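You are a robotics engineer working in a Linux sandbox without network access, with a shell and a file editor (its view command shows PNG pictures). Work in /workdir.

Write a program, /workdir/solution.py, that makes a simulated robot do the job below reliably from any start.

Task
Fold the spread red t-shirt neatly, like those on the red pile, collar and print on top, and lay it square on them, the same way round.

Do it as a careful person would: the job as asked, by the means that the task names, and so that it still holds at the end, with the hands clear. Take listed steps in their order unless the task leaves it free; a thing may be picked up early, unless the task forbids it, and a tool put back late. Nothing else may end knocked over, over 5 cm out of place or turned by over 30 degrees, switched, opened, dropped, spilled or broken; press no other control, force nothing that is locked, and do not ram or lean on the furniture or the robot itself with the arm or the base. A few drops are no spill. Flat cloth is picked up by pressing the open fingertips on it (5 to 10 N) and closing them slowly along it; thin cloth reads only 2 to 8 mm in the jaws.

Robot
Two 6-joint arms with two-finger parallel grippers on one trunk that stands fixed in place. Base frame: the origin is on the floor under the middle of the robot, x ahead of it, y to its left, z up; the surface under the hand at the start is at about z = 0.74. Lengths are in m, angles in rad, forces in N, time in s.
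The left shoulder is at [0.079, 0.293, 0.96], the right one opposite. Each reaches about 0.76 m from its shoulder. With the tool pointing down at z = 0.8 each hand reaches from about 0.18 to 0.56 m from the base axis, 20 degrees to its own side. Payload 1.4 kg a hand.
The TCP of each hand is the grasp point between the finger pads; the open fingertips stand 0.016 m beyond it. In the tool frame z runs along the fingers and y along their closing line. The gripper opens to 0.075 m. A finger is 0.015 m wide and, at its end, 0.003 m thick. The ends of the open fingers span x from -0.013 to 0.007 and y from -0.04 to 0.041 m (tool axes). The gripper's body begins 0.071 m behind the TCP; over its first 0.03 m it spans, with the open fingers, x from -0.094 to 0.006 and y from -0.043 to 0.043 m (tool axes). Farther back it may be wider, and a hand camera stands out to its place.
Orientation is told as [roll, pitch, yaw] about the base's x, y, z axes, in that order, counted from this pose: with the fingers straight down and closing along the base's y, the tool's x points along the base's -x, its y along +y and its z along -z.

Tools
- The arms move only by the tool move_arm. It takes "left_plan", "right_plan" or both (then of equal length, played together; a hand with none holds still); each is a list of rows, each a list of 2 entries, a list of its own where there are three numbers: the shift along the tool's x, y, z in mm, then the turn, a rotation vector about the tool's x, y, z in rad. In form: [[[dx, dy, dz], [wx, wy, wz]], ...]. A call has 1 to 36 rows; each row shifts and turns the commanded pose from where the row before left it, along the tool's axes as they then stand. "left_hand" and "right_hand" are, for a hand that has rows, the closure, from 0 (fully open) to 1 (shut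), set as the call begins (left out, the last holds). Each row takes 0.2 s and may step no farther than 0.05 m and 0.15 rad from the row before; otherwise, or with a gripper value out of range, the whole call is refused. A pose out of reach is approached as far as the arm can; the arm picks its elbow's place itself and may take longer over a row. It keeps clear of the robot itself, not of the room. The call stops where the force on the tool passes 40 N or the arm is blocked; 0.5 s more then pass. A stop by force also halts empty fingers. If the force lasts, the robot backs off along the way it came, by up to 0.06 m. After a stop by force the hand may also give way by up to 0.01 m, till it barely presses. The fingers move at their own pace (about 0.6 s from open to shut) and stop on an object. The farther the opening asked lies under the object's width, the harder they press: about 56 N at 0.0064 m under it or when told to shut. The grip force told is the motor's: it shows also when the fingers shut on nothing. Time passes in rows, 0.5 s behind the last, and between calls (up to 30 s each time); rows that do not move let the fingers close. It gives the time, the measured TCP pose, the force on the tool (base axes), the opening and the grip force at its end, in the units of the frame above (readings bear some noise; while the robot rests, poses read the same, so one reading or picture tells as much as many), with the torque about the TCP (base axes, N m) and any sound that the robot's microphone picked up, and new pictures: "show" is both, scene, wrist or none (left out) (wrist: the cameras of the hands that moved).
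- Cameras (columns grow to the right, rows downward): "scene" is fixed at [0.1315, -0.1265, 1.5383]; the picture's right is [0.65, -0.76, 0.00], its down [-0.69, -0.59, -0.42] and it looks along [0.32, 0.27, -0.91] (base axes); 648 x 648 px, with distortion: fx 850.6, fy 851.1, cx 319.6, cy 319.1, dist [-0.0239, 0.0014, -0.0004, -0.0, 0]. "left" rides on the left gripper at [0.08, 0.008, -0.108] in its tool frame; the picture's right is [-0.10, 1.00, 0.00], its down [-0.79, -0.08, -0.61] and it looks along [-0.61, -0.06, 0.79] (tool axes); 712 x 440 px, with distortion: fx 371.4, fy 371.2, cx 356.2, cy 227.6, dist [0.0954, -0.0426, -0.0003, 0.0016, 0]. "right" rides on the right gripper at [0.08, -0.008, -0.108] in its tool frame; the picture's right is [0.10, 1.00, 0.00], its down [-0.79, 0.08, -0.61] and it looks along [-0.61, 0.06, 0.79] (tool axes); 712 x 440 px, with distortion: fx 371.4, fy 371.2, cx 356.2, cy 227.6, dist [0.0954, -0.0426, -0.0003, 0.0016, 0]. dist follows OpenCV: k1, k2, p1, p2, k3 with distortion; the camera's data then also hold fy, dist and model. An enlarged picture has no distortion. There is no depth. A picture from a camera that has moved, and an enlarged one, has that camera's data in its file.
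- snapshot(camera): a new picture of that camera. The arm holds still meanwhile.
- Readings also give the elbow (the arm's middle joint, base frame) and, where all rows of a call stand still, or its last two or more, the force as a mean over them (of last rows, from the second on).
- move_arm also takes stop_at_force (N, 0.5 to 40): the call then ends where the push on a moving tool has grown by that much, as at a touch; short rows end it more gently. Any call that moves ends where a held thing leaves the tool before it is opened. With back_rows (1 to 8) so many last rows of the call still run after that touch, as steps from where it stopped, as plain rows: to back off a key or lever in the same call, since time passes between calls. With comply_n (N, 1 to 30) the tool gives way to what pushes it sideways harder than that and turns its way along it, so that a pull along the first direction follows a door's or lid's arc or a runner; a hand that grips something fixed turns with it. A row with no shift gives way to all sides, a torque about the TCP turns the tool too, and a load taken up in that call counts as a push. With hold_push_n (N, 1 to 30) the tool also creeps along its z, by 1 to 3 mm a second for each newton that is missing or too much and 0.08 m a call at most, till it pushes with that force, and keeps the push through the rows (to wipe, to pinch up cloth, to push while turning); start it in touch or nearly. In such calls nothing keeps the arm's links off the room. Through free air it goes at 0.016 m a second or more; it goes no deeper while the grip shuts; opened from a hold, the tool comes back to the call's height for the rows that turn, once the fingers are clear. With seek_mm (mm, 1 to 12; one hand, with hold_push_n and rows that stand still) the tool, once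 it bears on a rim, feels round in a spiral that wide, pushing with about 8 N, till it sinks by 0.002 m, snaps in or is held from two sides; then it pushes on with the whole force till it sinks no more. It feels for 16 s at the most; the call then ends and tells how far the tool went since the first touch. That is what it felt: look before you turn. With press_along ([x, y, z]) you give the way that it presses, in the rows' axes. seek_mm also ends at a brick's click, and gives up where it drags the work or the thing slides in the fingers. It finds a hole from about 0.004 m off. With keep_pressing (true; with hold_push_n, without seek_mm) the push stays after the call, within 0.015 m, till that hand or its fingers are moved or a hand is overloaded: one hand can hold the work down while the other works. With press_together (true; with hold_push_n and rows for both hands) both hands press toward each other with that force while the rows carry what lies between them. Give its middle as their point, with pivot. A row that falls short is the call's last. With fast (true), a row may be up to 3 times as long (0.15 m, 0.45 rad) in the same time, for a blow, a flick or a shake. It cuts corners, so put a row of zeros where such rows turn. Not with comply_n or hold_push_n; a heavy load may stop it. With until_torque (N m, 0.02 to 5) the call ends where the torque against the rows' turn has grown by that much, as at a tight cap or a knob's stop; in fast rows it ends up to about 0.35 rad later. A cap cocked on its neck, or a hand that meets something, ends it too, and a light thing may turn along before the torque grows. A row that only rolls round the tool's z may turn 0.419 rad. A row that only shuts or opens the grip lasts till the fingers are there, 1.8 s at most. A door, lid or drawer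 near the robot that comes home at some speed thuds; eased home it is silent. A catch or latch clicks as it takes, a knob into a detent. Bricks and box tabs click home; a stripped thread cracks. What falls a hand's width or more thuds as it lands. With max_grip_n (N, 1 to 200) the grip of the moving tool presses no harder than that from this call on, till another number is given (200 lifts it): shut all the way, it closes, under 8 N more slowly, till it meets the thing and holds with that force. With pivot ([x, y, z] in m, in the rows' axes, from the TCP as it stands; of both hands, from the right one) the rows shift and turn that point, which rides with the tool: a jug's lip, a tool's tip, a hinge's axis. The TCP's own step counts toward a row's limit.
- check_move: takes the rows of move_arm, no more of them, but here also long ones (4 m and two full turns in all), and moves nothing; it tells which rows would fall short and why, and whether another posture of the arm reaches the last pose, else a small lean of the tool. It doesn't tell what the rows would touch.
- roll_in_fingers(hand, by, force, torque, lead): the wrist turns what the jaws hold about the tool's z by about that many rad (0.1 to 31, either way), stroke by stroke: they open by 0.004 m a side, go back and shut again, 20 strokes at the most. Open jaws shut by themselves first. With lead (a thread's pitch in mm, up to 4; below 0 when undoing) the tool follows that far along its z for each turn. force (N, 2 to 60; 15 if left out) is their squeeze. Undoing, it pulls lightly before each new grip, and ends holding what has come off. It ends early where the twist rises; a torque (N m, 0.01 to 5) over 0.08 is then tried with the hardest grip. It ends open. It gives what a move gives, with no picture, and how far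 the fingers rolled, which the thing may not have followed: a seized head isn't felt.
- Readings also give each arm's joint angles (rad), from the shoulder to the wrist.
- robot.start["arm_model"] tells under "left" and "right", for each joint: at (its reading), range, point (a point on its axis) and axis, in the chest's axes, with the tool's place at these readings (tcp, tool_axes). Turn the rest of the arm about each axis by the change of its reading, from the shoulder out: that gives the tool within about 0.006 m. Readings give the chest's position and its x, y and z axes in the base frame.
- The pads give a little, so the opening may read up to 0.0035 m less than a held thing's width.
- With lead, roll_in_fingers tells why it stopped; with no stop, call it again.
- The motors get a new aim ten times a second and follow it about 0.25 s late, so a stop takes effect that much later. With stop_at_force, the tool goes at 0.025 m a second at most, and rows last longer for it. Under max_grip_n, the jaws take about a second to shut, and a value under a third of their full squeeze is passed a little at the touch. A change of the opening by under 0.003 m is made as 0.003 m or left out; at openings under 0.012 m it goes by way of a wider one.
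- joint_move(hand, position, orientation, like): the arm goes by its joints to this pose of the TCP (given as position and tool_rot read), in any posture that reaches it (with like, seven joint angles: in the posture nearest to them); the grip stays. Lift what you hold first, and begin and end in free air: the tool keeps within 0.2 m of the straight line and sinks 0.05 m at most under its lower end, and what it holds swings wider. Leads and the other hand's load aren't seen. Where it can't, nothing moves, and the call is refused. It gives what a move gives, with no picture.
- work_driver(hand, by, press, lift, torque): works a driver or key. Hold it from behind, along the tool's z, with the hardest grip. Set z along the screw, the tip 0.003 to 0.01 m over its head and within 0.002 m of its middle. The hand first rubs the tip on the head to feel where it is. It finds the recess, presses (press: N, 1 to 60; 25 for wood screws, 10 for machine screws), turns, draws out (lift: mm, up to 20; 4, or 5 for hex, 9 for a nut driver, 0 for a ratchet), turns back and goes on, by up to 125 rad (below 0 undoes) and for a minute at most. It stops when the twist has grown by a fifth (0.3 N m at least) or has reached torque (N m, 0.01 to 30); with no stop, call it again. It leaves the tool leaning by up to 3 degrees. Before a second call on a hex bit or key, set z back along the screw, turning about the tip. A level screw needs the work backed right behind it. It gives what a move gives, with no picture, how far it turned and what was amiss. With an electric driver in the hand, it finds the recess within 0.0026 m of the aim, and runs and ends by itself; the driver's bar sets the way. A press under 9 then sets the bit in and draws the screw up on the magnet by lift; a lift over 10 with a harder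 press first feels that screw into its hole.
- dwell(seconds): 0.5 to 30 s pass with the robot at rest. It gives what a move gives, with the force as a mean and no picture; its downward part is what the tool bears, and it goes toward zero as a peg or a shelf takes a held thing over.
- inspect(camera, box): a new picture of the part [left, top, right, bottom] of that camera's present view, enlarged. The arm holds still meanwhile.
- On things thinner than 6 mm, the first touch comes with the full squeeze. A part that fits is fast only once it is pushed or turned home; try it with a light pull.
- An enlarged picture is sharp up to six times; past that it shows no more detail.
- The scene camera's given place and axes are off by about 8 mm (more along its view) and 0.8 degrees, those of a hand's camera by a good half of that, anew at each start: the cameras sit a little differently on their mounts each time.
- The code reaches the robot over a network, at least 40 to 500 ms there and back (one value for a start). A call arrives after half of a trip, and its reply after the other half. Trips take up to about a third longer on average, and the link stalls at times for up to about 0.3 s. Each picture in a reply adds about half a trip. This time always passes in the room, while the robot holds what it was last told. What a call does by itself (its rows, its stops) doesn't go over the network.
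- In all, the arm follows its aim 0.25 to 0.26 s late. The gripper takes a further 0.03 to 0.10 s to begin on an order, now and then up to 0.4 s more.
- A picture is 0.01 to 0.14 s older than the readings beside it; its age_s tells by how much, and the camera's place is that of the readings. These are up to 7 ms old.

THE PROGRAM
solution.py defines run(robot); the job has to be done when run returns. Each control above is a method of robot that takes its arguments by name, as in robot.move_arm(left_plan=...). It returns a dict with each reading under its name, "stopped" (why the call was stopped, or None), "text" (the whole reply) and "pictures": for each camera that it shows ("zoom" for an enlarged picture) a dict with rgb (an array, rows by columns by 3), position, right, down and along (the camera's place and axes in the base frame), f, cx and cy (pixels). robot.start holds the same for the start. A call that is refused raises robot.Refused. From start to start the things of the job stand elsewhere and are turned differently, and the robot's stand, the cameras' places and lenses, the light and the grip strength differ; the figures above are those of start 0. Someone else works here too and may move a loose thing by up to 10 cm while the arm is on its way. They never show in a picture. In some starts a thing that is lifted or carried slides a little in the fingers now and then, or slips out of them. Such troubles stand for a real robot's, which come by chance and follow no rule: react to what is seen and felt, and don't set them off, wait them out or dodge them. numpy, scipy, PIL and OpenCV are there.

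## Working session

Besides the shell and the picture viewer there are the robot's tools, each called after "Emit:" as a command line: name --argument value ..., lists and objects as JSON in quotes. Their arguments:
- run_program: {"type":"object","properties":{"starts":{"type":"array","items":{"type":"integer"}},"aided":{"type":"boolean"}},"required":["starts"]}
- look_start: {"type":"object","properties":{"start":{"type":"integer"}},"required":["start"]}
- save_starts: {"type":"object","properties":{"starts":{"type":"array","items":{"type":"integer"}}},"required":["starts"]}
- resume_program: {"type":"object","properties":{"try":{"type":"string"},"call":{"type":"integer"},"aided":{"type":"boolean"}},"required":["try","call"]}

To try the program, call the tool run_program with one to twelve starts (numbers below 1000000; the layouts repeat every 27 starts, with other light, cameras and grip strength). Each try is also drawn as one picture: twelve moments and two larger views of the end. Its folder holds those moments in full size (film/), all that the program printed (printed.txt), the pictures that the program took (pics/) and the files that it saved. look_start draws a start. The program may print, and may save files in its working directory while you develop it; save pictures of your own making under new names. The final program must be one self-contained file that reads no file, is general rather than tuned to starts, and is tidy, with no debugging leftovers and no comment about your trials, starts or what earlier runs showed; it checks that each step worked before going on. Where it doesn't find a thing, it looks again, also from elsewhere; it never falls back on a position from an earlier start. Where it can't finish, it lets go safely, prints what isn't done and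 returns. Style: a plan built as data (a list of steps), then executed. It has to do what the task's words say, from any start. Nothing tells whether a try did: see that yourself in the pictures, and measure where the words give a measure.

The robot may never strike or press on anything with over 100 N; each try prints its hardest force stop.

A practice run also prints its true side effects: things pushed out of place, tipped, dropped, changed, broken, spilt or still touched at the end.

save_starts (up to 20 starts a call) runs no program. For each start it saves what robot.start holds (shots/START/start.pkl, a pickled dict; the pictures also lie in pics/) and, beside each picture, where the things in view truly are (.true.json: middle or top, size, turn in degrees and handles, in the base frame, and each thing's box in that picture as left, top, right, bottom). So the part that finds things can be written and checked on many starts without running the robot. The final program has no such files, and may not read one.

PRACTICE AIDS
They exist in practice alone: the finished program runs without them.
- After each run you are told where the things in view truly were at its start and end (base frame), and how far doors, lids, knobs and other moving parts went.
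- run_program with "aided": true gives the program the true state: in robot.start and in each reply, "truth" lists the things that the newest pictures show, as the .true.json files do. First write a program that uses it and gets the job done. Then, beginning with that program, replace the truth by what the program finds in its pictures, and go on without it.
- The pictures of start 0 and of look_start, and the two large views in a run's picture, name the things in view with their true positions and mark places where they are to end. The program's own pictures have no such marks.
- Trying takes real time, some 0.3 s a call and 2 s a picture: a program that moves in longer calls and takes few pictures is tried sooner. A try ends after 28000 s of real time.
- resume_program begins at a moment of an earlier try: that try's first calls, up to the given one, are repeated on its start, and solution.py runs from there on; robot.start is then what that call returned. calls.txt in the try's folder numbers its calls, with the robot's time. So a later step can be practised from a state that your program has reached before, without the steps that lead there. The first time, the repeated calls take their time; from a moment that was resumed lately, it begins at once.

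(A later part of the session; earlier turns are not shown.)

View /workdir/start0/pics/000_scene.png

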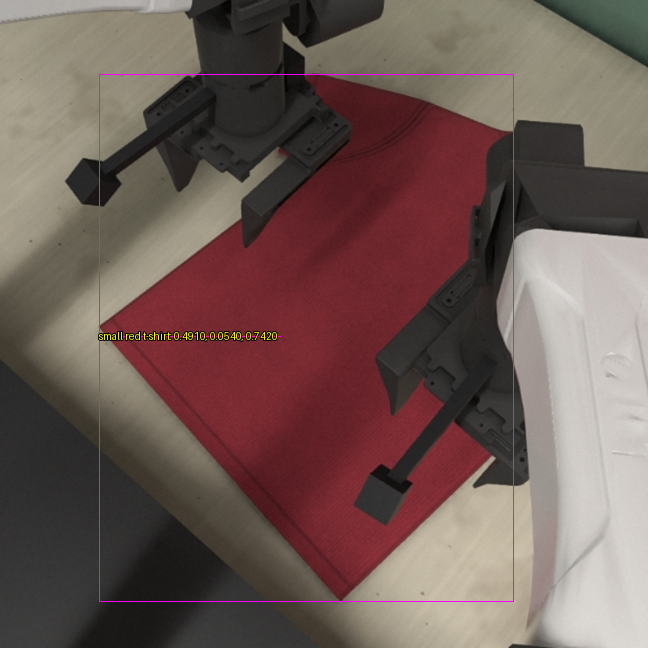

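View /workdir/runs/016_start0/film.png

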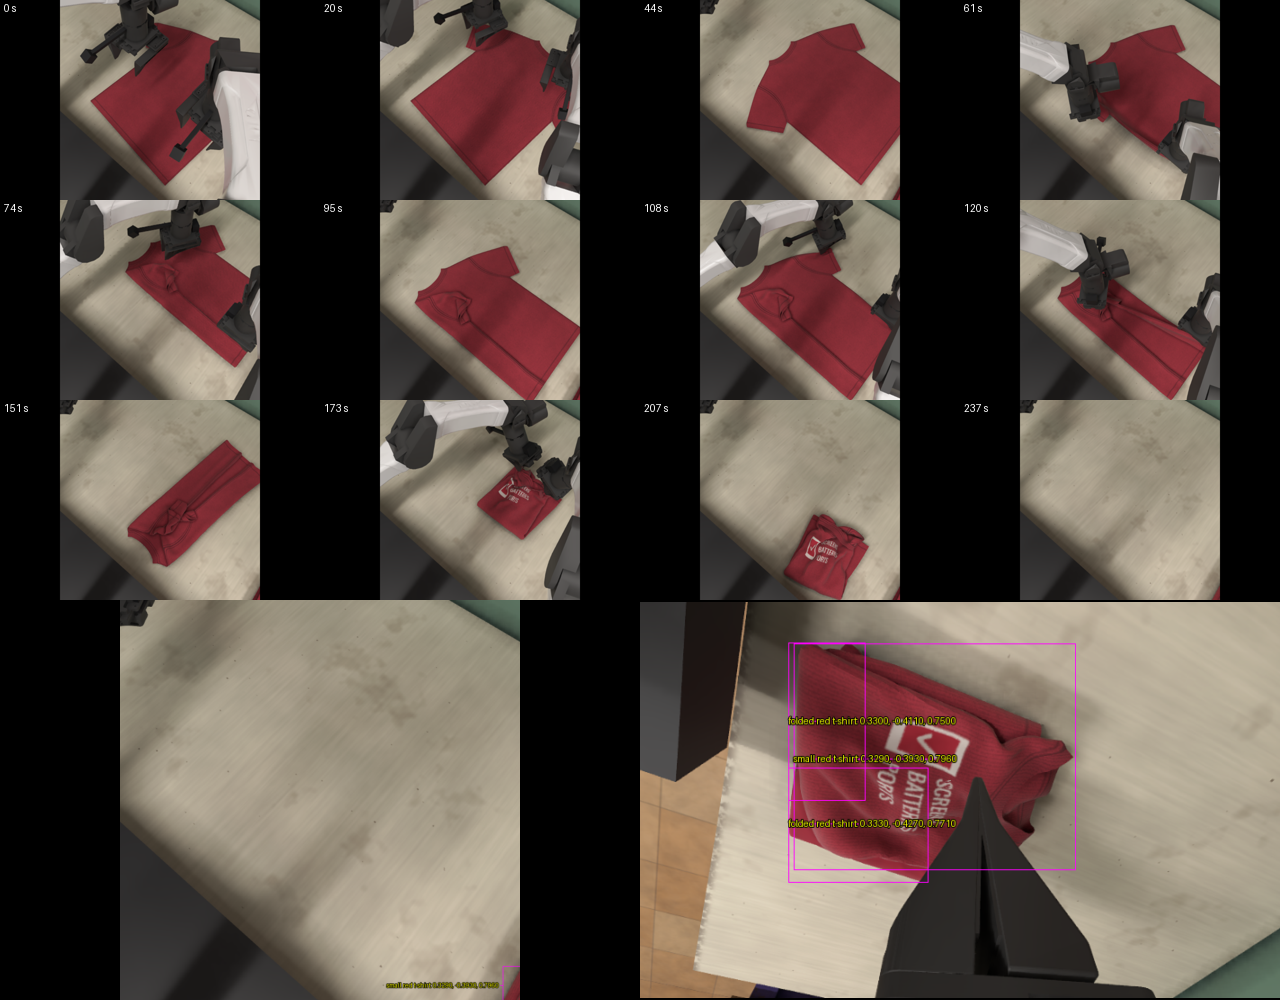

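```bash
cd /workdir && cut -c1-260 runs/016_start0/log.txt | head -150; cat runs/016_start0/printed.txt
```

```text
variant {'slow': 0, 'drop': 0.002, 'op': 0.04, 'out': 0.013, 'push': 6, 'lift': 0.05, 'side_op': 0.06, 'sh_l': 0.018, 'sh_stride': 0.025, 'top': 0.97, 'dc': 0.034, 'slant': 1.0, 'lead': 0, 'over': 0, 'arc': 0.75, 'slack': 0, 'pre': 0, 'mid': 1, 'hem_line': 0.1
=== find the shirt and the pile
#1 [2.6] n=9 show=both l [0.33  0.439 0.948] a[-1.09 -0.   -0.  ] F[0, 0, -1] g0.0751 0.1 | r [ 0.299 -0.463  0.959] a[ 0.06 -0.13 -0.23] F[-4, 2, -2] g0.0751 0.1
#2 [7.7] n=16 show=wrist l [0.433 0.286 0.9  ] a[-1.9   0.01  0.29] F[-5, 0, -1] g0.0751 0.1 | r [ 0.433 -0.133  0.9  ] a[ 1.9  -0.01  0.3 ] F[-6, -3, -1] g0.0751 0.1
#3 [10.7] n=8 show=wrist l [0.316 0.252 0.9  ] a[-0.91 -0.   -0.  ] F[5, -1, 1] g0.0751 0.0 | r [ 0.316 -0.09   0.902] a[ 0.91  0.01 -0.  ] F[-3, -3, 0] g0.0751 0.1
#4 [13.7] n=8 show=wrist l [0.305 0.23  0.852] a[ 0.   -0.01 -0.11] F[-1, 0, 0] g0.0751 0.1 | r [ 0.307 -0.069  0.849] a[ 0.  -0.  -0.1] F[0, 1, 1] g0.0751 0.1
#5 [16.7] n=8 show=wrist l [0.437 0.214 0.902] a[ 1.   -0.02  0.01] F[-5, 0, -1] g0.0751 0.0 | r [ 0.433 -0.067  0.902] a[-1.    0.01 -0.  ] F[-6, -4, -2] g0.0751 0.0
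#6 [20.3] n=11 show=wrist l [0.536 0.225 0.841] a[-0.39  0.01  0.11] F[1, 1, 0] g0.0751 0.1 | r [ 0.538 -0.094  0.845] a[0.39 0.   0.2 ] F[-5, -2, 1] g0.0751 0.2
  * survey 0.0049 0.5916 [-0.556  0.897 -0.232  0.825  0.516 -2.806] [-0.133  1.134  0.414 -0.653 -0.942  2.892] shirt [ 0.229  0.093 -0.123  1.     1.     1.     1.   ] pile [ 0.312 -0.405  0.     0.244  0.215]
    truth in own frame: own [[0.004, -0.187], [0.006, 0.177], [0.394, 0.267], [0.39, -0.282]] neck [ 0.489 -0.008] top 0.747
    truth pile [([0.333, -0.411, 0.771], -89.0), ([0.33, -0.407, 0.75], -91.0)]
=== turn the shirt sideways
#7 [25.4] n=15 left_hand=0.92 right_hand=0.92 l [0.629 0.204 0.757] a[-1.25  0.23  0.15] F[3, 0, 2] g0.0054 0.1 | r [ 0.257 -0.064  0.752] a[-0.45 -0.04 -0.11] F[-1, -1, 1] g0.0054 0.0
#8 [27.3] n=5 hold_push_n=3 l [0.631 0.203 0.74 ] a[-1.25  0.23  0.15] F[-7, 1, 0] g0.0054 0.0 | r [ 0.259 -0.062  0.739] a[-0.45 -0.04 -0.1 ] F[-1, 0, 2] g0.0054 0.0
#9 [29.3] n=5 hold_push_n=3 l [0.638 0.202 0.739] a[-1.25  0.24  0.15] F[-5, 0, 3] g0.0054 0.2 | r [ 0.259 -0.062  0.737] a[-0.44 -0.03 -0.1 ] F[0, -1, 5] g0.0054 0.1
#10 [36.1] n=27 hold_push_n=2 l [0.352 0.173 0.738] a[ 0.45 -0.01  0.  ] F[3, 2, 8] g0.0054 0.5 | r [ 0.648 -0.173  0.734] a[ 1.24 -0.31  0.21] F[6, 2, 4] g0.0054 0.0
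#11 [37.7] n=3 hold_push_n=2 l [0.343 0.17  0.738] a[ 0.45 -0.02  0.  ] F[5, -1, 6] g0.0054 0.3 | r [ 0.649 -0.171  0.734] a[ 1.25 -0.32  0.21] F[7, 1, 4] g0.0051 0.1
#12 [39.3] n=3  l [0.344 0.171 0.809] a[ 0.46 -0.02 -0.  ] F[2, 0, -1] g0.0054 0.1 | r [ 0.649 -0.171  0.808] a[ 1.25 -0.35  0.23] F[4, 2, -1] g0.0054 0.1
#13 [44.1] n=19 show=both l [0.331 0.438 0.952] a[-1.1   0.01 -0.01] F[0, 0, -2] g0.0054 0.1 | r [ 0.329 -0.44   0.947] a[ 1.11  0.   -0.01] F[2, 0, 0] g0.0054 0.1
  * look 0.978 shirt [ 0.495 -0.215  1.549  1.     1.     1.     1.   ]
    truth in own frame: own [[-0.01, -0.183], [-0.007, 0.18], [0.38, 0.268], [0.372, -0.28]] neck [ 0.472 -0.007] top 0.746
=== fold the near side in
#14 [49.6] n=18 show=wrist right_hand=0.47 left_hand=0.47 l [0.259 0.177 0.761] a[-2.49  0.05  0.28] F[-1, 0, 0] g0.0405 0.1 | r [ 0.32  -0.189  0.761] a[ 1.55 -0.05 -0.01] F[0, 0, 2] g0.0405 0.1
  * hover [ 0.493 -0.216  1.549] shirt [ 0.495 -0.215  1.549  1.     1.     1.     1.   ]
#15 [52.0] n=5 hold_push_n=6 l [0.26  0.174 0.748] a[-2.49  0.05  0.28] F[0, 1, 2] g0.0405 0.1 | r [ 0.321 -0.189  0.746] a[ 1.55 -0.05 -0.01] F[0, -1, 2] g0.0405 0.2
#16 [54.0] n=5 hold_push_n=6 l [0.259 0.172 0.74 ] a[-2.48  0.05  0.28] F[0, 2, 9] g0.0405 0.0 | r [ 0.321 -0.19   0.735] a[ 1.55 -0.05 -0.01] F[-3, -1, 7] g0.0405 0.4
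#17 [55.9] n=5 hold_push_n=6 l [0.259 0.172 0.74 ] a[-2.48  0.05  0.28] F[0, 2, 9] g0.0405 0.0 | r [ 0.321 -0.19   0.735] a[ 1.55 -0.05 -0.01] F[-3, 0, 9] g0.0405 0.2
#18 [57.7] n=4 show=both hold_push_n=6 right_hand=1.0 left_hand=1.0 l [0.267 0.159 0.74 ] a[-2.48  0.05  0.27] F[0, 3, 8] g0.0031 55.6 | r [ 0.335 -0.191  0.736] a[ 1.55 -0.05 -0.03] F[-4, 1, 7] g0.0034 55.9
  * pinched 0.8139 {'right': array([0.024, 0.154]), 'left': array([0.373, 0.232])} shirt [ 0.489 -0.219  1.545  1.     1.     1.     1.   ]
    truth in own frame: own [[-0.008, -0.177], [0.004, 0.158], [0.367, 0.245], [0.372, -0.278]] neck [ 0.476 -0.007] top 0.759
#19 [60.6] n=6 show=both l [0.312 0.157 0.815] a[-2.19 -0.    0.01] F[-4, 2, -1] g0.0027 55.9 | r [ 0.352 -0.19   0.766] a[ 1.54 -0.01  0.  ] F[-1, 0, -1] g0.0031 56.1
#20 [63.2] n=5 show=both l [0.376 0.155 0.837] a[-1.6   0.01  0.02] F[-4, 2, 0] g0.0027 55.5 | r [ 0.372 -0.192  0.781] a[1.55 0.   0.01] F[-3, -1, 0] g0.0031 56.2
#21 [66.0] n=6 show=both l [0.439 0.155 0.822] a[-1.01 -0.    0.02] F[-6, 3, -1] g0.0027 56.0 | r [ 0.392 -0.192  0.779] a[ 1.54 -0.    0.  ] F[-2, 0, 0] g0.0031 55.7
#22 [68.4] n=3 show=both l [0.482 0.157 0.783] a[-0.65  0.01  0.02] F[-9, 3, 0] g0.0027 55.7 | r [ 0.409 -0.192  0.768] a[1.54 0.   0.  ] F[-3, 0, 1] g0.0031 55.6
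#23 [70.4] n=2 show=wrist l [0.488 0.154 0.763] a[-0.6   0.    0.01] F[-6, 2, 1] g0.0027 55.9 | r [ 0.407 -0.193  0.759] a[ 1.54  0.   -0.  ] F[0, 1, 2] g0.0031 56.1
#24 [72.4] n=2 right_hand=0.6 left_hand=0.6 l [0.488 0.155 0.763] a[-0.59 -0.    0.01] F[-1, 0, 1] g0.0299 0.1 | r [ 0.406 -0.193  0.758] a[ 1.54  0.   -0.  ] F[1, 1, 1] g0.0303 0.0
#25 [74.0] n=3  l [0.5   0.154 0.847] a[-0.59  0.    0.02] F[-2, 1, -1] g0.0299 0.1 | r [ 0.417 -0.198  0.85 ] a[ 1.54  0.   -0.01] F[3, 1, -1] g0.0303 0.1
#26 [76.7] n=8 show=both l [0.327 0.438 0.957] a[-1.09 -0.   -0.  ] F[4, 1, 0] g0.0299 0.1 | r [ 0.33  -0.438  0.95 ] a[ 1.1  0.  -0. ] F[0, 0, -2] g0.0303 0.1
  * look 0.9782 shirt [ 0.48  -0.217  1.533  0.102  0.097  1.     1.   ]
    truth in own frame: own [[-0.008, -0.186], [-0.006, 0.034], [0.337, -0.029], [0.374, -0.283]] neck [ 0.473 -0.009] top 0.77
=== draw the shirt closer
#27 [80.6] n=11 left_hand=0.92 right_hand=0.92 l [0.427 0.194 0.767] a[-0.32 -0.   -0.  ] F[0, 0, 1] g0.0054 0.0 | r [ 0.412 -0.15   0.764] a[ 0.28  0.   -0.01] F[0, 1, 2] g0.0065 0.0
#28 [82.6] n=5 hold_push_n=3 l [0.428 0.193 0.752] a[-0.32 -0.   -0.  ] F[0, 0, 1] g0.0054 0.0 | r [ 0.412 -0.151  0.75 ] a[ 0.28  0.   -0.01] F[-2, -1, 2] g0.0065 0.1
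#29 [84.5] n=5 hold_push_n=3 l [0.426 0.194 0.74 ] a[-0.32 -0.   -0.01] F[-1, 0, 3] g0.0054 0.2 | r [ 0.412 -0.151  0.737] a[ 0.28  0.   -0.01] F[-3, -1, 2] g0.0065 0.0
#30 [86.5] n=5 hold_push_n=3 l [0.427 0.194 0.739] a[-0.32 -0.   -0.  ] F[-2, 0, 5] g0.0054 0.2 | r [ 0.412 -0.151  0.736] a[ 0.28  0.   -0.01] F[0, 0, 5] g0.0065 0.2
#31 [89.1] n=8 hold_push_n=2 l [0.295 0.188 0.74 ] a[-0.28  0.01 -0.04] F[6, 0, 7] g0.0054 0.0 | r [ 0.294 -0.148  0.738] a[ 0.32 -0.01 -0.02] F[5, 0, 9] g0.0054 0.1
#32 [90.3] n=1 hold_push_n=2 l [0.278 0.19  0.74 ] a[-0.28  0.01 -0.06] F[3, 0, 8] g0.0054 0.1 | r [ 0.277 -0.151  0.738] a[ 0.32  0.   -0.06] F[2, -1, 8] g0.0054 0.1
#33 [91.9] n=3  l [0.28  0.189 0.811] a[-0.28  0.01 -0.06] F[0, 1, -2] g0.0054 0.0 | r [ 0.279 -0.151  0.81 ] a[ 0.32 -0.   -0.05] F[-1, 0, -1] g0.0061 0.1
#34 [94.8] n=8 show=both l [0.331 0.441 0.954] a[-1.1  -0.01 -0.01] F[-4, 0, -2] g0.0054 0.1 | r [ 0.329 -0.443  0.947] a[ 1.1   0.01 -0.01] F[-2, 2, -2] g0.0061 0.0
  * look 0.9564 shirt [ 0.352 -0.215  1.581  0.102  0.096  1.     1.   ]
    truth in own frame: own [[-0.008, -0.191], [-0.006, 0.034], [0.337, -0.031], [0.377, -0.283]] neck [ 0.473 -0.008] top 0.769
=== fold the far side in
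#35 [98.9] n=12 show=wrist right_hand=0.47 left_hand=0.47 l [0.592 0.173 0.763] a[-0.56 -0.05  0.28] F[-12, 3, 1] g0.0394 0.0 | r [ 0.528 -0.188  0.763] a[ 1.59  0.04 -0.  ] F[0, 0, 2] g0.0401 0.1
  * hover [ 0.358 -0.217  1.582] shirt [ 0.352 -0.215  1.581  0.102  0.096  1.     1.   ]
#36 [100.8] n=2  l [0.594 0.173 0.757] a[-0.56 -0.05  0.27] F[-11, 1, 1] g0.0394 0.1 | r [ 0.524 -0.193  0.754] a[ 1.58  0.07 -0.01] F[-5, -2, 1] g0.0401 0.2
#37 [102.8] n=5 hold_push_n=6 l [0.598 0.172 0.743] a[-0.56 -0.05  0.27] F[-6, 2, 0] g0.0394 0.1 | r [ 0.527 -0.194  0.743] a[ 1.57  0.06 -0.01] F[3, 1, 0] g0.0401 0.0
#38 [104.8] n=5 hold_push_n=6 l [0.602 0.171 0.737] a[-0.56 -0.05  0.28] F[-9, 3, 4] g0.0394 0.2 | r [ 0.526 -0.194  0.731] a[ 1.57  0.06 -0.01] F[0, 1, 2] g0.0401 0.4
#39 [106.7] n=5 hold_push_n=6 l [0.606 0.169 0.738] a[-0.56 -0.04  0.29] F[-4, 2, 5] g0.0394 0.0 | r [ 0.526 -0.194  0.73 ] a[ 1.57  0.06 -0.01] F[2, 1, 5] g0.0401 0.3
#40 [108.5] n=4 show=both hold_push_n=6 right_hand=1.0 left_hand=1.0 l [0.602 0.156 0.738] a[-0.55 -0.04  0.3 ] F[0, 2, 6] g0.0031 55.9 | r [ 0.515 -0.195  0.731] a[ 1.57  0.04 -0.  ] F[3, 2, 7] g0.0031 56.2
  * pinched 0.9554 {'right': array([ 0.023, -0.155]), 'left': array([ 0.374, -0.242])} shirt [ 0.359 -0.217  1.567  0.102  0.096  1.     1.   ]
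    truth in own frame: own [[-0.003, -0.163], [-0.002, 0.035], [0.34, -0.031], [0.358, -0.264]] neck [ 0.476 -0.011] top 0.769
#41 [111.7] n=7 show=both l [0.555 0.153 0.804] a[-0.98  0.02  0.13] F[-8, 3, -1] g0.0031 55.7 | r [ 0.5   -0.195  0.753] a[ 1.57 -0.   -0.  ] F[7, 2, -2] g0.0031 56.1
#42 [114.6] n=6 show=both l [0.483 0.154 0.84 ] a[-1.57 -0.01 -0.02] F[6, -3, 0] g0.0031 55.7 | r [ 0.478 -0.194  0.781] a[ 1.57  0.   -0.  ] F[7, 2, -2] g0.0031 56.2
#43 [117.3] n=5 show=both l [0.416 0.155 0.83 ] a[-2.16  0.01 -0.  ] F[6, -3, -1] g0.0031 55.7 | r [ 0.454 -0.195  0.779] a[ 1.57  0.   -0.  ] F[4, 2, 0] g0.0031 56.1
#44 [119.6] n=3 show=both l [0.371 0.156 0.788] a[-2.53  0.01  0.01] F[4, -2, -1] g0.0031 55.9 | r [ 0.442 -0.192  0.768] a[ 1.57  0.   -0.  ] F[3, 1, -1] g0.0031 56.0
#45 [121.7] n=2 show=wrist l [0.364 0.155 0.764] a[-2.57  0.   -0.01] F[0, -2, 2] g0.0031 56.2 | r [ 0.439 -0.193  0.758] a[ 1.57 -0.    0.01] F[1, 2, 0] g0.0031 56.4
#46 [123.7] n=2 right_hand=0.6 left_hand=0.6 l [0.362 0.158 0.763] a[-2.57 -0.01 -0.02] F[0, 0, 2] g0.0299 0.1 | r [ 0.439 -0.194  0.758] a[ 1.57 -0.01  0.  ] F[1, 1, 1] g0.0303 0.0
#47 [125.3] n=3  l [0.347 0.163 0.85 ] a[-2.57 -0.03 -0.02] F[-2, 0, -2] g0.0299 0.1 | r [ 0.428 -0.198  0.848] a[ 1.56 -0.01 -0.  ] F[0, 0, -3] g0.0303 0.0
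#48 [129.0] n=14 show=both l [0.331 0.436 0.95 ] a[-1.11 -0.    0.  ] F[-5, -2, -3] g0.0299 0.0 | r [ 0.329 -0.439  0.952] a[ 1.1  -0.01  0.01] F[1, 1, -1] g0.0303 0.1
  * look 0.9139 shirt [ 0.354 -0.21   1.59   0.095  0.079  0.095  0.1  ]
    truth in own frame: own [[-0.005, -0.03], [-0.006, 0.026], [0.333, -0.048], [0.343, -0.003]] neck [ 0.468 -0.028] top 0.788
=== turn the collar toward the robot
#49 [135.2] n=22 left_hand=0.92 right_hand=0.92 l [0.346 0.233 0.764] a[-1.47 -0.01 -0.01] F[0, 0, 2] g0.0058 0.1 | r [ 0.351 -0.081  0.765] a[-0.27 -0.01 -0.01] F[-1, -1, 2] g0.0061 0.1
#50 [137.2] n=5 hold_push_n=3 l [0.346 0.234 0.752] a[-1.47 -0.01 -0.01] F[0, -1, 1] g0.0058 0.1 | r [ 0.351 -0.081  0.751] a[-0.27 -0.01 -0.01] F[0, 0, 1] g0.0061 0.0
#51 [139.2] n=5 hold_push_n=3 l [0.346 0.234 0.742] a[-1.47 -0.01 -0.01] F[0, 0, 1] g0.0058 0.1 | r [ 0.35  -0.082  0.736] a[-0.27 -0.01 -0.01] F[-1, -1, 1] g0.0061 0.1
#52 [141.1] n=5 hold_push_n=3 l [0.346 0.234 0.737] a[-1.47 -0.01 -0.01] F[0, -1, 5] g0.0058 0.3 | r [ 0.351 -0.081  0.735] a[-0.27 -0.01 -0.01] F[0, -1, 5] g0.0065 0.0
#53 [145.8] n=17 hold_push_n=2 l [0.283 0.006 0.739] a[ 0.07 -0.07 -0.05] F[-1, 1, 3] g0.0058 0.0 | r [ 0.607 -0.004  0.738] a[ 1.26 -0.31  0.39] F[4, 3, 3] g0.0061 0.1
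#54 [147.3] n=3  l [0.285 0.005 0.817] a[ 0.08 -0.08 -0.03] F[1, 0, -1] g0.0058 0.1 | r [ 0.608 -0.003  0.808] a[ 1.26 -0.34  0.42] F[3, 1, 0] g0.0061 0.0
#55 [150.7] n=12 show=both l [0.331 0.443 0.946] a[-1.1  -0.01 -0.  ] F[-4, -2, -3] g0.0058 0.1 | r [ 0.328 -0.446  0.947] a[ 1.1  0.  -0. ] F[2, 0, -2] g0.0061 0.1
  * look 0.9064 shirt [ 0.732 -0.022  3.046  0.094  0.083  0.093  0.095]
    truth in own frame: own [[0.001, -0.007], [0.003, 0.049], [0.342, -0.033], [0.348, 0.008]] neck [ 0.476 -0.008] top 0.784
=== fold the chest over
#56 [155.1] n=13 show=wrist left_hand=0.33 right_hand=0.33 l [0.279 0.098 0.761] a[-1.66  0.04  0.44] F[-1, 1, 2] g0.0496 0.0 | r [ 0.267 -0.038  0.766] a[ 1.47 -0.04  0.44] F[-1, 0, 2] g0.05 0.0
  * hover [ 0.732 -0.022  3.046] shirt [ 0.732 -0.022  3.046  0.094  0.083  0.093  0.095]
#57 [156.7] n=1  l [0.28  0.098 0.761] a[-1.67  0.04  0.45] F[-2, -1, 0] g0.0496 0.2 | r [ 0.267 -0.044  0.76 ] a[ 1.48 -0.04  0.45] F[-1, 1, 0] g0.05 0.1
#58 [158.7] n=5 hold_push_n=6 l [0.28  0.094 0.748] a[-1.67  0.04  0.45] F[-1, 0, 1] g0.0496 0.0 | r [ 0.266 -0.042  0.747] a[ 1.48 -0.04  0.44] F[0, -1, 2] g0.05 0.0
#59 [160.7] n=5 hold_push_n=6 l [0.282 0.088 0.743] a[-1.67  0.05  0.46] F[-2, 3, 8] g0.0496 0.0 | r [ 0.271 -0.036  0.743] a[ 1.48 -0.05  0.45] F[-2, -3, 6] g0.05 0.0
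#60 [164.2] n=4 show=both hold_push_n=6 left_hand=1.0 right_hand=1.0 l [0.291 0.079 0.744] a[-1.67  0.08  0.48] F[-1, 2, 9] g0.0041 56.3 | r [ 0.281 -0.024  0.744] a[ 1.47 -0.08  0.49] F[-2, -4, 9] g0.0041 56.2
  * pinched 0.9896 {'left': array([ 0.441, -0.053]), 'right': array([0.439, 0.05 ])} shirt [ 0.722 -0.027  3.021  0.094  0.083  0.093  0.095]
    truth in own frame: own [[-0.004, -0.017], [-0.004, 0.039], [0.337, -0.029], [0.341, 0.012]] neck [0.461 0.001] top 0.784
#61 [168.2] n=11 show=both l [0.293 0.075 0.965] a[-1.69  0.02  0.53] F[0, 0, -3] g0.0037 56.1 | r [ 0.28  -0.022  0.965] a[ 1.45 -0.02  0.56] F[1, -1, -3] g0.0041 56.2
  * lifted 0.3218 shirt [ 0.608 -0.013  3.021  0.094  0.083  0.093  0.095]
    truth in own frame: own [[0.021, -0.015], [0.018, 0.041], [0.303, -0.022], [0.253, -0.008]] neck [0.353 0.002] top 0.987
#62 [173.3] n=16 show=both l [0.55  0.05  0.802] a[-1.68  0.04  0.55] F[-10, 3, 0] g0.0037 56.5 | r [ 0.534 -0.057  0.803] a[ 1.45 -0.01  0.54] F[-2, -1, 0] g0.0041 55.8
  * over 0.7347 shirt [ 0.591 -0.018  3.024  0.094  0.083  0.093  0.095]
    truth in own frame: own [[0.005, -0.022], [0.001, 0.035], [0.093, -0.036], [0.05, -0.065]] neck [ 0.076 -0.006] top 0.831
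#63 [175.6] n=3  l [0.558 0.039 0.766] a[-1.68  0.04  0.56] F[1, 0, 1] g0.0037 56.1 | r [ 0.543 -0.061  0.761] a[ 1.46 -0.    0.53] F[-7, -2, 1] g0.0041 56.0
#64 [176.8] n=1  l [0.555 0.038 0.764] a[-1.69  0.03  0.56] F[-7, 3, 0] g0.0037 55.5 | r [ 0.546 -0.062  0.763] a[ 1.46 -0.01  0.53] F[1, 0, 1] g0.0041 56.2
#65 [178.4] n=2 left_hand=0.6 right_hand=0.6 l [0.553 0.039 0.76 ] a[-1.69  0.02  0.56] F[-4, 1, 0] g0.0299 0.0 | r [ 0.545 -0.061  0.762] a[ 1.46 -0.    0.54] F[0, 0, 0] g0.0303 0.1
#66 [180.2] n=3  l [0.561 0.04  0.845] a[-1.65  0.08  0.58] F[8, -4, 1] g0.0299 0.0 | r [ 0.557 -0.067  0.851] a[ 1.45 -0.    0.54] F[-9, -2, -2] g0.0303 0.0
#67 [183.6] n=11 show=both l [0.331 0.44  0.95 ] a[-1.1   0.01 -0.  ] F[2, 0, 1] g0.0299 0.0 | r [ 0.328 -0.436  0.948] a[ 1.1 -0.   0. ] F[-2, 0, -1] g0.0303 0.1
  * look 0.8994 shirt [ 0.485 -0.005 -0.042  0.213  0.192]
    truth in own frame: own [[0.099, 0.015], [0.101, -0.041], [0.017, 0.035], [0.059, 0.06]] neck [0.047 0.   ] top 0.804 corners [[0.1, -0.105], [0.104, 0.092], [-0.105, 0.087], [-0.095, -0.093]]
=== bring it beside the pile
#68 [188.7] n=16 left_hand=0.92 right_hand=0.92 l [0.484 0.068 0.779] a[-1.22 -0.21  0.37] F[-9, 3, 0] g0.0058 0.0 | r [ 0.482 -0.083  0.773] a[1.19 0.08 0.37] F[3, 1, 0] g0.0065 0.0
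#69 [190.7] n=5 hold_push_n=3 l [0.486 0.065 0.769] a[-1.22 -0.21  0.37] F[-2, 1, 0] g0.0058 0.1 | r [ 0.484 -0.076  0.769] a[1.19 0.07 0.38] F[-4, -1, 1] g0.0065 0.1
#70 [192.6] n=5 hold_push_n=3 l [0.485 0.059 0.755] a[-1.22 -0.21  0.37] F[-3, 2, 1] g0.0058 0.0 | r [ 0.484 -0.072  0.754] a[1.19 0.07 0.38] F[0, 0, 0] g0.0065 0.0
#71 [194.6] n=5 hold_push_n=3 l [0.485 0.054 0.748] a[-1.22 -0.21  0.37] F[0, 1, 2] g0.0058 0.0 | r [ 0.486 -0.067  0.743] a[1.19 0.07 0.38] F[-3, -2, 1] g0.0065 0.0
#72 [196.5] n=5 hold_push_n=3 l [0.485 0.053 0.747] a[-1.22 -0.21  0.37] F[-4, 3, 5] g0.0058 0.1 | r [ 0.487 -0.065  0.74 ] a[1.18 0.07 0.38] F[-4, -4, 4] g0.0065 0.0
#73 [199.8] n=11 hold_push_n=2 l [ 0.328 -0.029  0.751] a[-1.19 -0.63  0.34] F[4, 1, 4] g0.0054 0.0 | r [ 0.369 -0.11   0.743] a[1.24 0.   0.49] F[2, 2, 8] g0.0065 0.0
#74 [202.0] n=6 hold_push_n=2 l [ 0.297 -0.036  0.749] a[-1.2  -0.63  0.28] F[5, -2, 5] g0.0054 0.1 | r [ 0.325 -0.138  0.742] a[1.22 0.09 0.46] F[4, 3, 11] g0.0065 0.1
#75 [203.9] n=4  l [ 0.297 -0.041  0.823] a[-1.18 -0.64  0.32] F[-2, 3, -1] g0.0058 0.1 | r [ 0.33  -0.132  0.813] a[1.2  0.03 0.55] F[1, 1, -2] g0.0065 0.1
#76 [207.3] n=12 show=both l [0.332 0.445 0.948] a[-1.1  -0.   -0.01] F[-4, -2, -2] g0.0058 0.1 | r [ 0.331 -0.44   0.948] a[ 1.1   0.01 -0.  ] F[-5, 2, -2] g0.0065 0.1
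  * look 0.8786 shirt [ 0.317 -0.081  0.167  0.215  0.185]
    truth in own frame: own [[0.095, 0.016], [0.095, -0.041], [0.011, 0.027], [0.051, 0.057]] neck [0.058 0.002] top 0.798 corners [[-0.091, -0.099], [0.089, -0.105], [0.094, 0.092], [-0.112, 0.075]]
=== look for the pile
#77 [210.6] n=8 show=wrist right_hand=0.0 r [ 0.251 -0.373  0.959] a[ 0.04 -0.08 -0.2 ] F[2, 0, 2] g0.0751 0.1
  * pile 0.498 shirt [ 0.317 -0.081  0.167  0.215  0.185] pile [ 0.328 -0.416  0.     0.244  0.215]
    truth in own frame: own [[0.095, 0.016], [0.095, -0.041], [0.011, 0.027], [0.051, 0.057]] neck [0.058 0.002] top 0.798 corners [[-0.091, -0.099], [0.089, -0.105], [0.094, 0.092], [-0.112, 0.075]]
    truth pile [([0.333, -0.411, 0.771], -89.0), ([0.33, -0.407, 0.75], -91.0)]
=== draw it onto the pile
#78 [213.6] n=9 show=wrist right_hand=0.2 r [ 0.329 -0.156  0.769] a[ 0.17  0.03 -0.  ] F[0, 0, 1] g0.0598 0.1
  * hover [ 0.316 -0.079  0.167] shirt [ 0.317 -0.081  0.167  0.215  0.185]
#79 [215.8] n=5 hold_push_n=6 r [ 0.329 -0.156  0.753] a[ 0.17  0.03 -0.01] F[0, -1, 1] g0.0598 0.1
#80 [217.7] n=5 hold_push_n=6 r [ 0.329 -0.156  0.741] a[ 0.17  0.03 -0.01] F[0, -1, 3] g0.0598 0.0
#81 [219.7] n=5 hold_push_n=6 r [ 0.328 -0.155  0.74 ] a[ 0.17  0.04 -0.01] F[-1, -2, 8] g0.0598 0.0
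#82 [222.0] n=4 show=both hold_push_n=6 right_hand=1.0 r [ 0.324 -0.131  0.74 ] a[ 0.16  0.04 -0.01] F[-1, -3, 9] g0.0054 55.7
  * pinched 0.7202 {'right': array([-0.001, -0.054])} shirt [ 0.316 -0.078  0.175  0.215  0.185]
    truth in own frame: own [[0.096, 0.015], [0.094, -0.043], [0.011, 0.029], [0.053, 0.058]] neck [0.059 0.003] top 0.8 corners [[-0.08, -0.102], [0.075, -0.104], [0.097, 0.089], [-0.114, 0.076]]
#83 [226.9] n=17 show=wrist r [ 0.324 -0.464  0.787] a[ 0.01  0.01 -0.01] F[-3, 3, 2] g0.0054 56.4
#84 [228.4] n=1  r [ 0.326 -0.47   0.795] a[0. 0. 0.] F[4, -1, -1] g0.0054 55.7
#85 [230.4] n=2 right_hand=0.47 r [ 0.325 -0.472  0.795] a[-0. -0.  0.] F[2, 0, -2] g0.0405 0.1
#86 [232.0] n=3  r [ 0.326 -0.484  0.883] a[-0.01 -0.02  0.02] F[-1, 0, -1] g0.0405 0.1
=== inspect
#87 [233.8] n=4 show=wrist right_hand=0.0 r [ 0.267 -0.389  0.959] a[ 0.04 -0.08 -0.21] F[2, -1, 2] g0.0751 0.2
#88 [237.0] n=10 show=wrist right_hand=1.0 r [ 0.33  -0.293  0.951] a[-1.19  0.   -0.1 ] F[4, -1, 2] g0.0 42.0
  * end shirt [ 0.316 -0.078  0.175  0.215  0.185]
    truth in own frame: own [[0.047, -0.3], [0.029, -0.371], [-0.032, -0.279], [0.009, -0.254]] neck [ 0.074 -0.294] top 0.826 corners [[-0.131, -0.398], [0.081, -0.392], [0.089, -0.246], [-0.154, -0.222]]
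    truth pile [([0.333, -0.427, 0.771], -88.0), ([0.33, -0.411, 0.75], -91.0)]
    truth end {'name': 'small red t-shirt', 'centre': [0.329, -0.393, 0.796], 'corners': [[0.256, -0.493, 0.791], [0.464, -0.45, 0.786], [0.446, -0.305, 0.792], [0.203, -0.323, 0.796]], 'top_z': 0.826, 'own_corners': [[0.414, -0.365, 0.792], [0.409, -0.438, 0.
```

```bash
cd /workdir/dev && tail -1 ../runs/016_start0/solution.py; BARE=1 python3 stage.py 016 'far side' look last 6 0.0013 -0.03,0.53,-0.15,0.16; for d in ../runs/016_*; do echo $d $(grep -A1 '\* look' $d/log.txt | grep -o 'top [0-9.]*' | tr '\n' ' '); done
```

```text
VARIANTS={0:dict(dc=0.034,mid=1),1:dict(dc=0.012,mid=1),2:dict(lead=0.6),3:dict(arc=0.95),4:dict(slant=0.3),5:dict(slack=0.025),8:dict(slack=-0.012),13:dict(arc=0.5),17:dict(slant=-0.53,dc=0.025),21:dict(over=0.7),22:dict(pre=1),24:dict(pre=1,slant=0.3)}
../runs/016_start0 top 0.746 top 0.77 top 0.769 top 0.788 top 0.784 top 0.804 top 0.798
../runs/016_start1 top 0.747 top 0.785 top 0.785 top 0.786 top 0.785 top 0.798 top 0.799
../runs/016_start13 top 0.746 top 0.777 top 0.777 top 0.779 top 0.778 top 0.795 top 0.795
../runs/016_start17 top 0.747 top 0.773 top 0.773 top 0.766 top 0.767 top 0.813 top 0.803
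../runs/016_start2 top 0.747 top 0.776 top 0.776 top 0.776 top 0.777 top 0.78 top 0.791 top 0.794
../runs/016_start21 top 0.747 top 0.771 top 0.768 top 0.777 top 0.778 top 0.798 top 0.799
../runs/016_start22 top 0.779 top 0.778 top 0.784 top 0.779 top 0.777 top 0.78 top 0.778 top 0.777 top 0.778
../runs/016_start24 top 0.765 top 0.765 top 0.765 top 0.765
../runs/016_start3 top 0.746 top 0.774 top 0.775 top 0.775 top 0.775 top 0.774
../runs/016_start4 top 0.747 top 0.76 top 0.761 top 0.768 top 0.767 top 0.807 top 0.796
../runs/016_start5 top 0.746 top 0.776 top 0.775 top 0.776 top 0.773 top 0.802 top 0.797
../runs/016_start8 top 0.747 top 0.774 top 0.774 top 0.782 top 0.781 top 0.807 top 0.801
```

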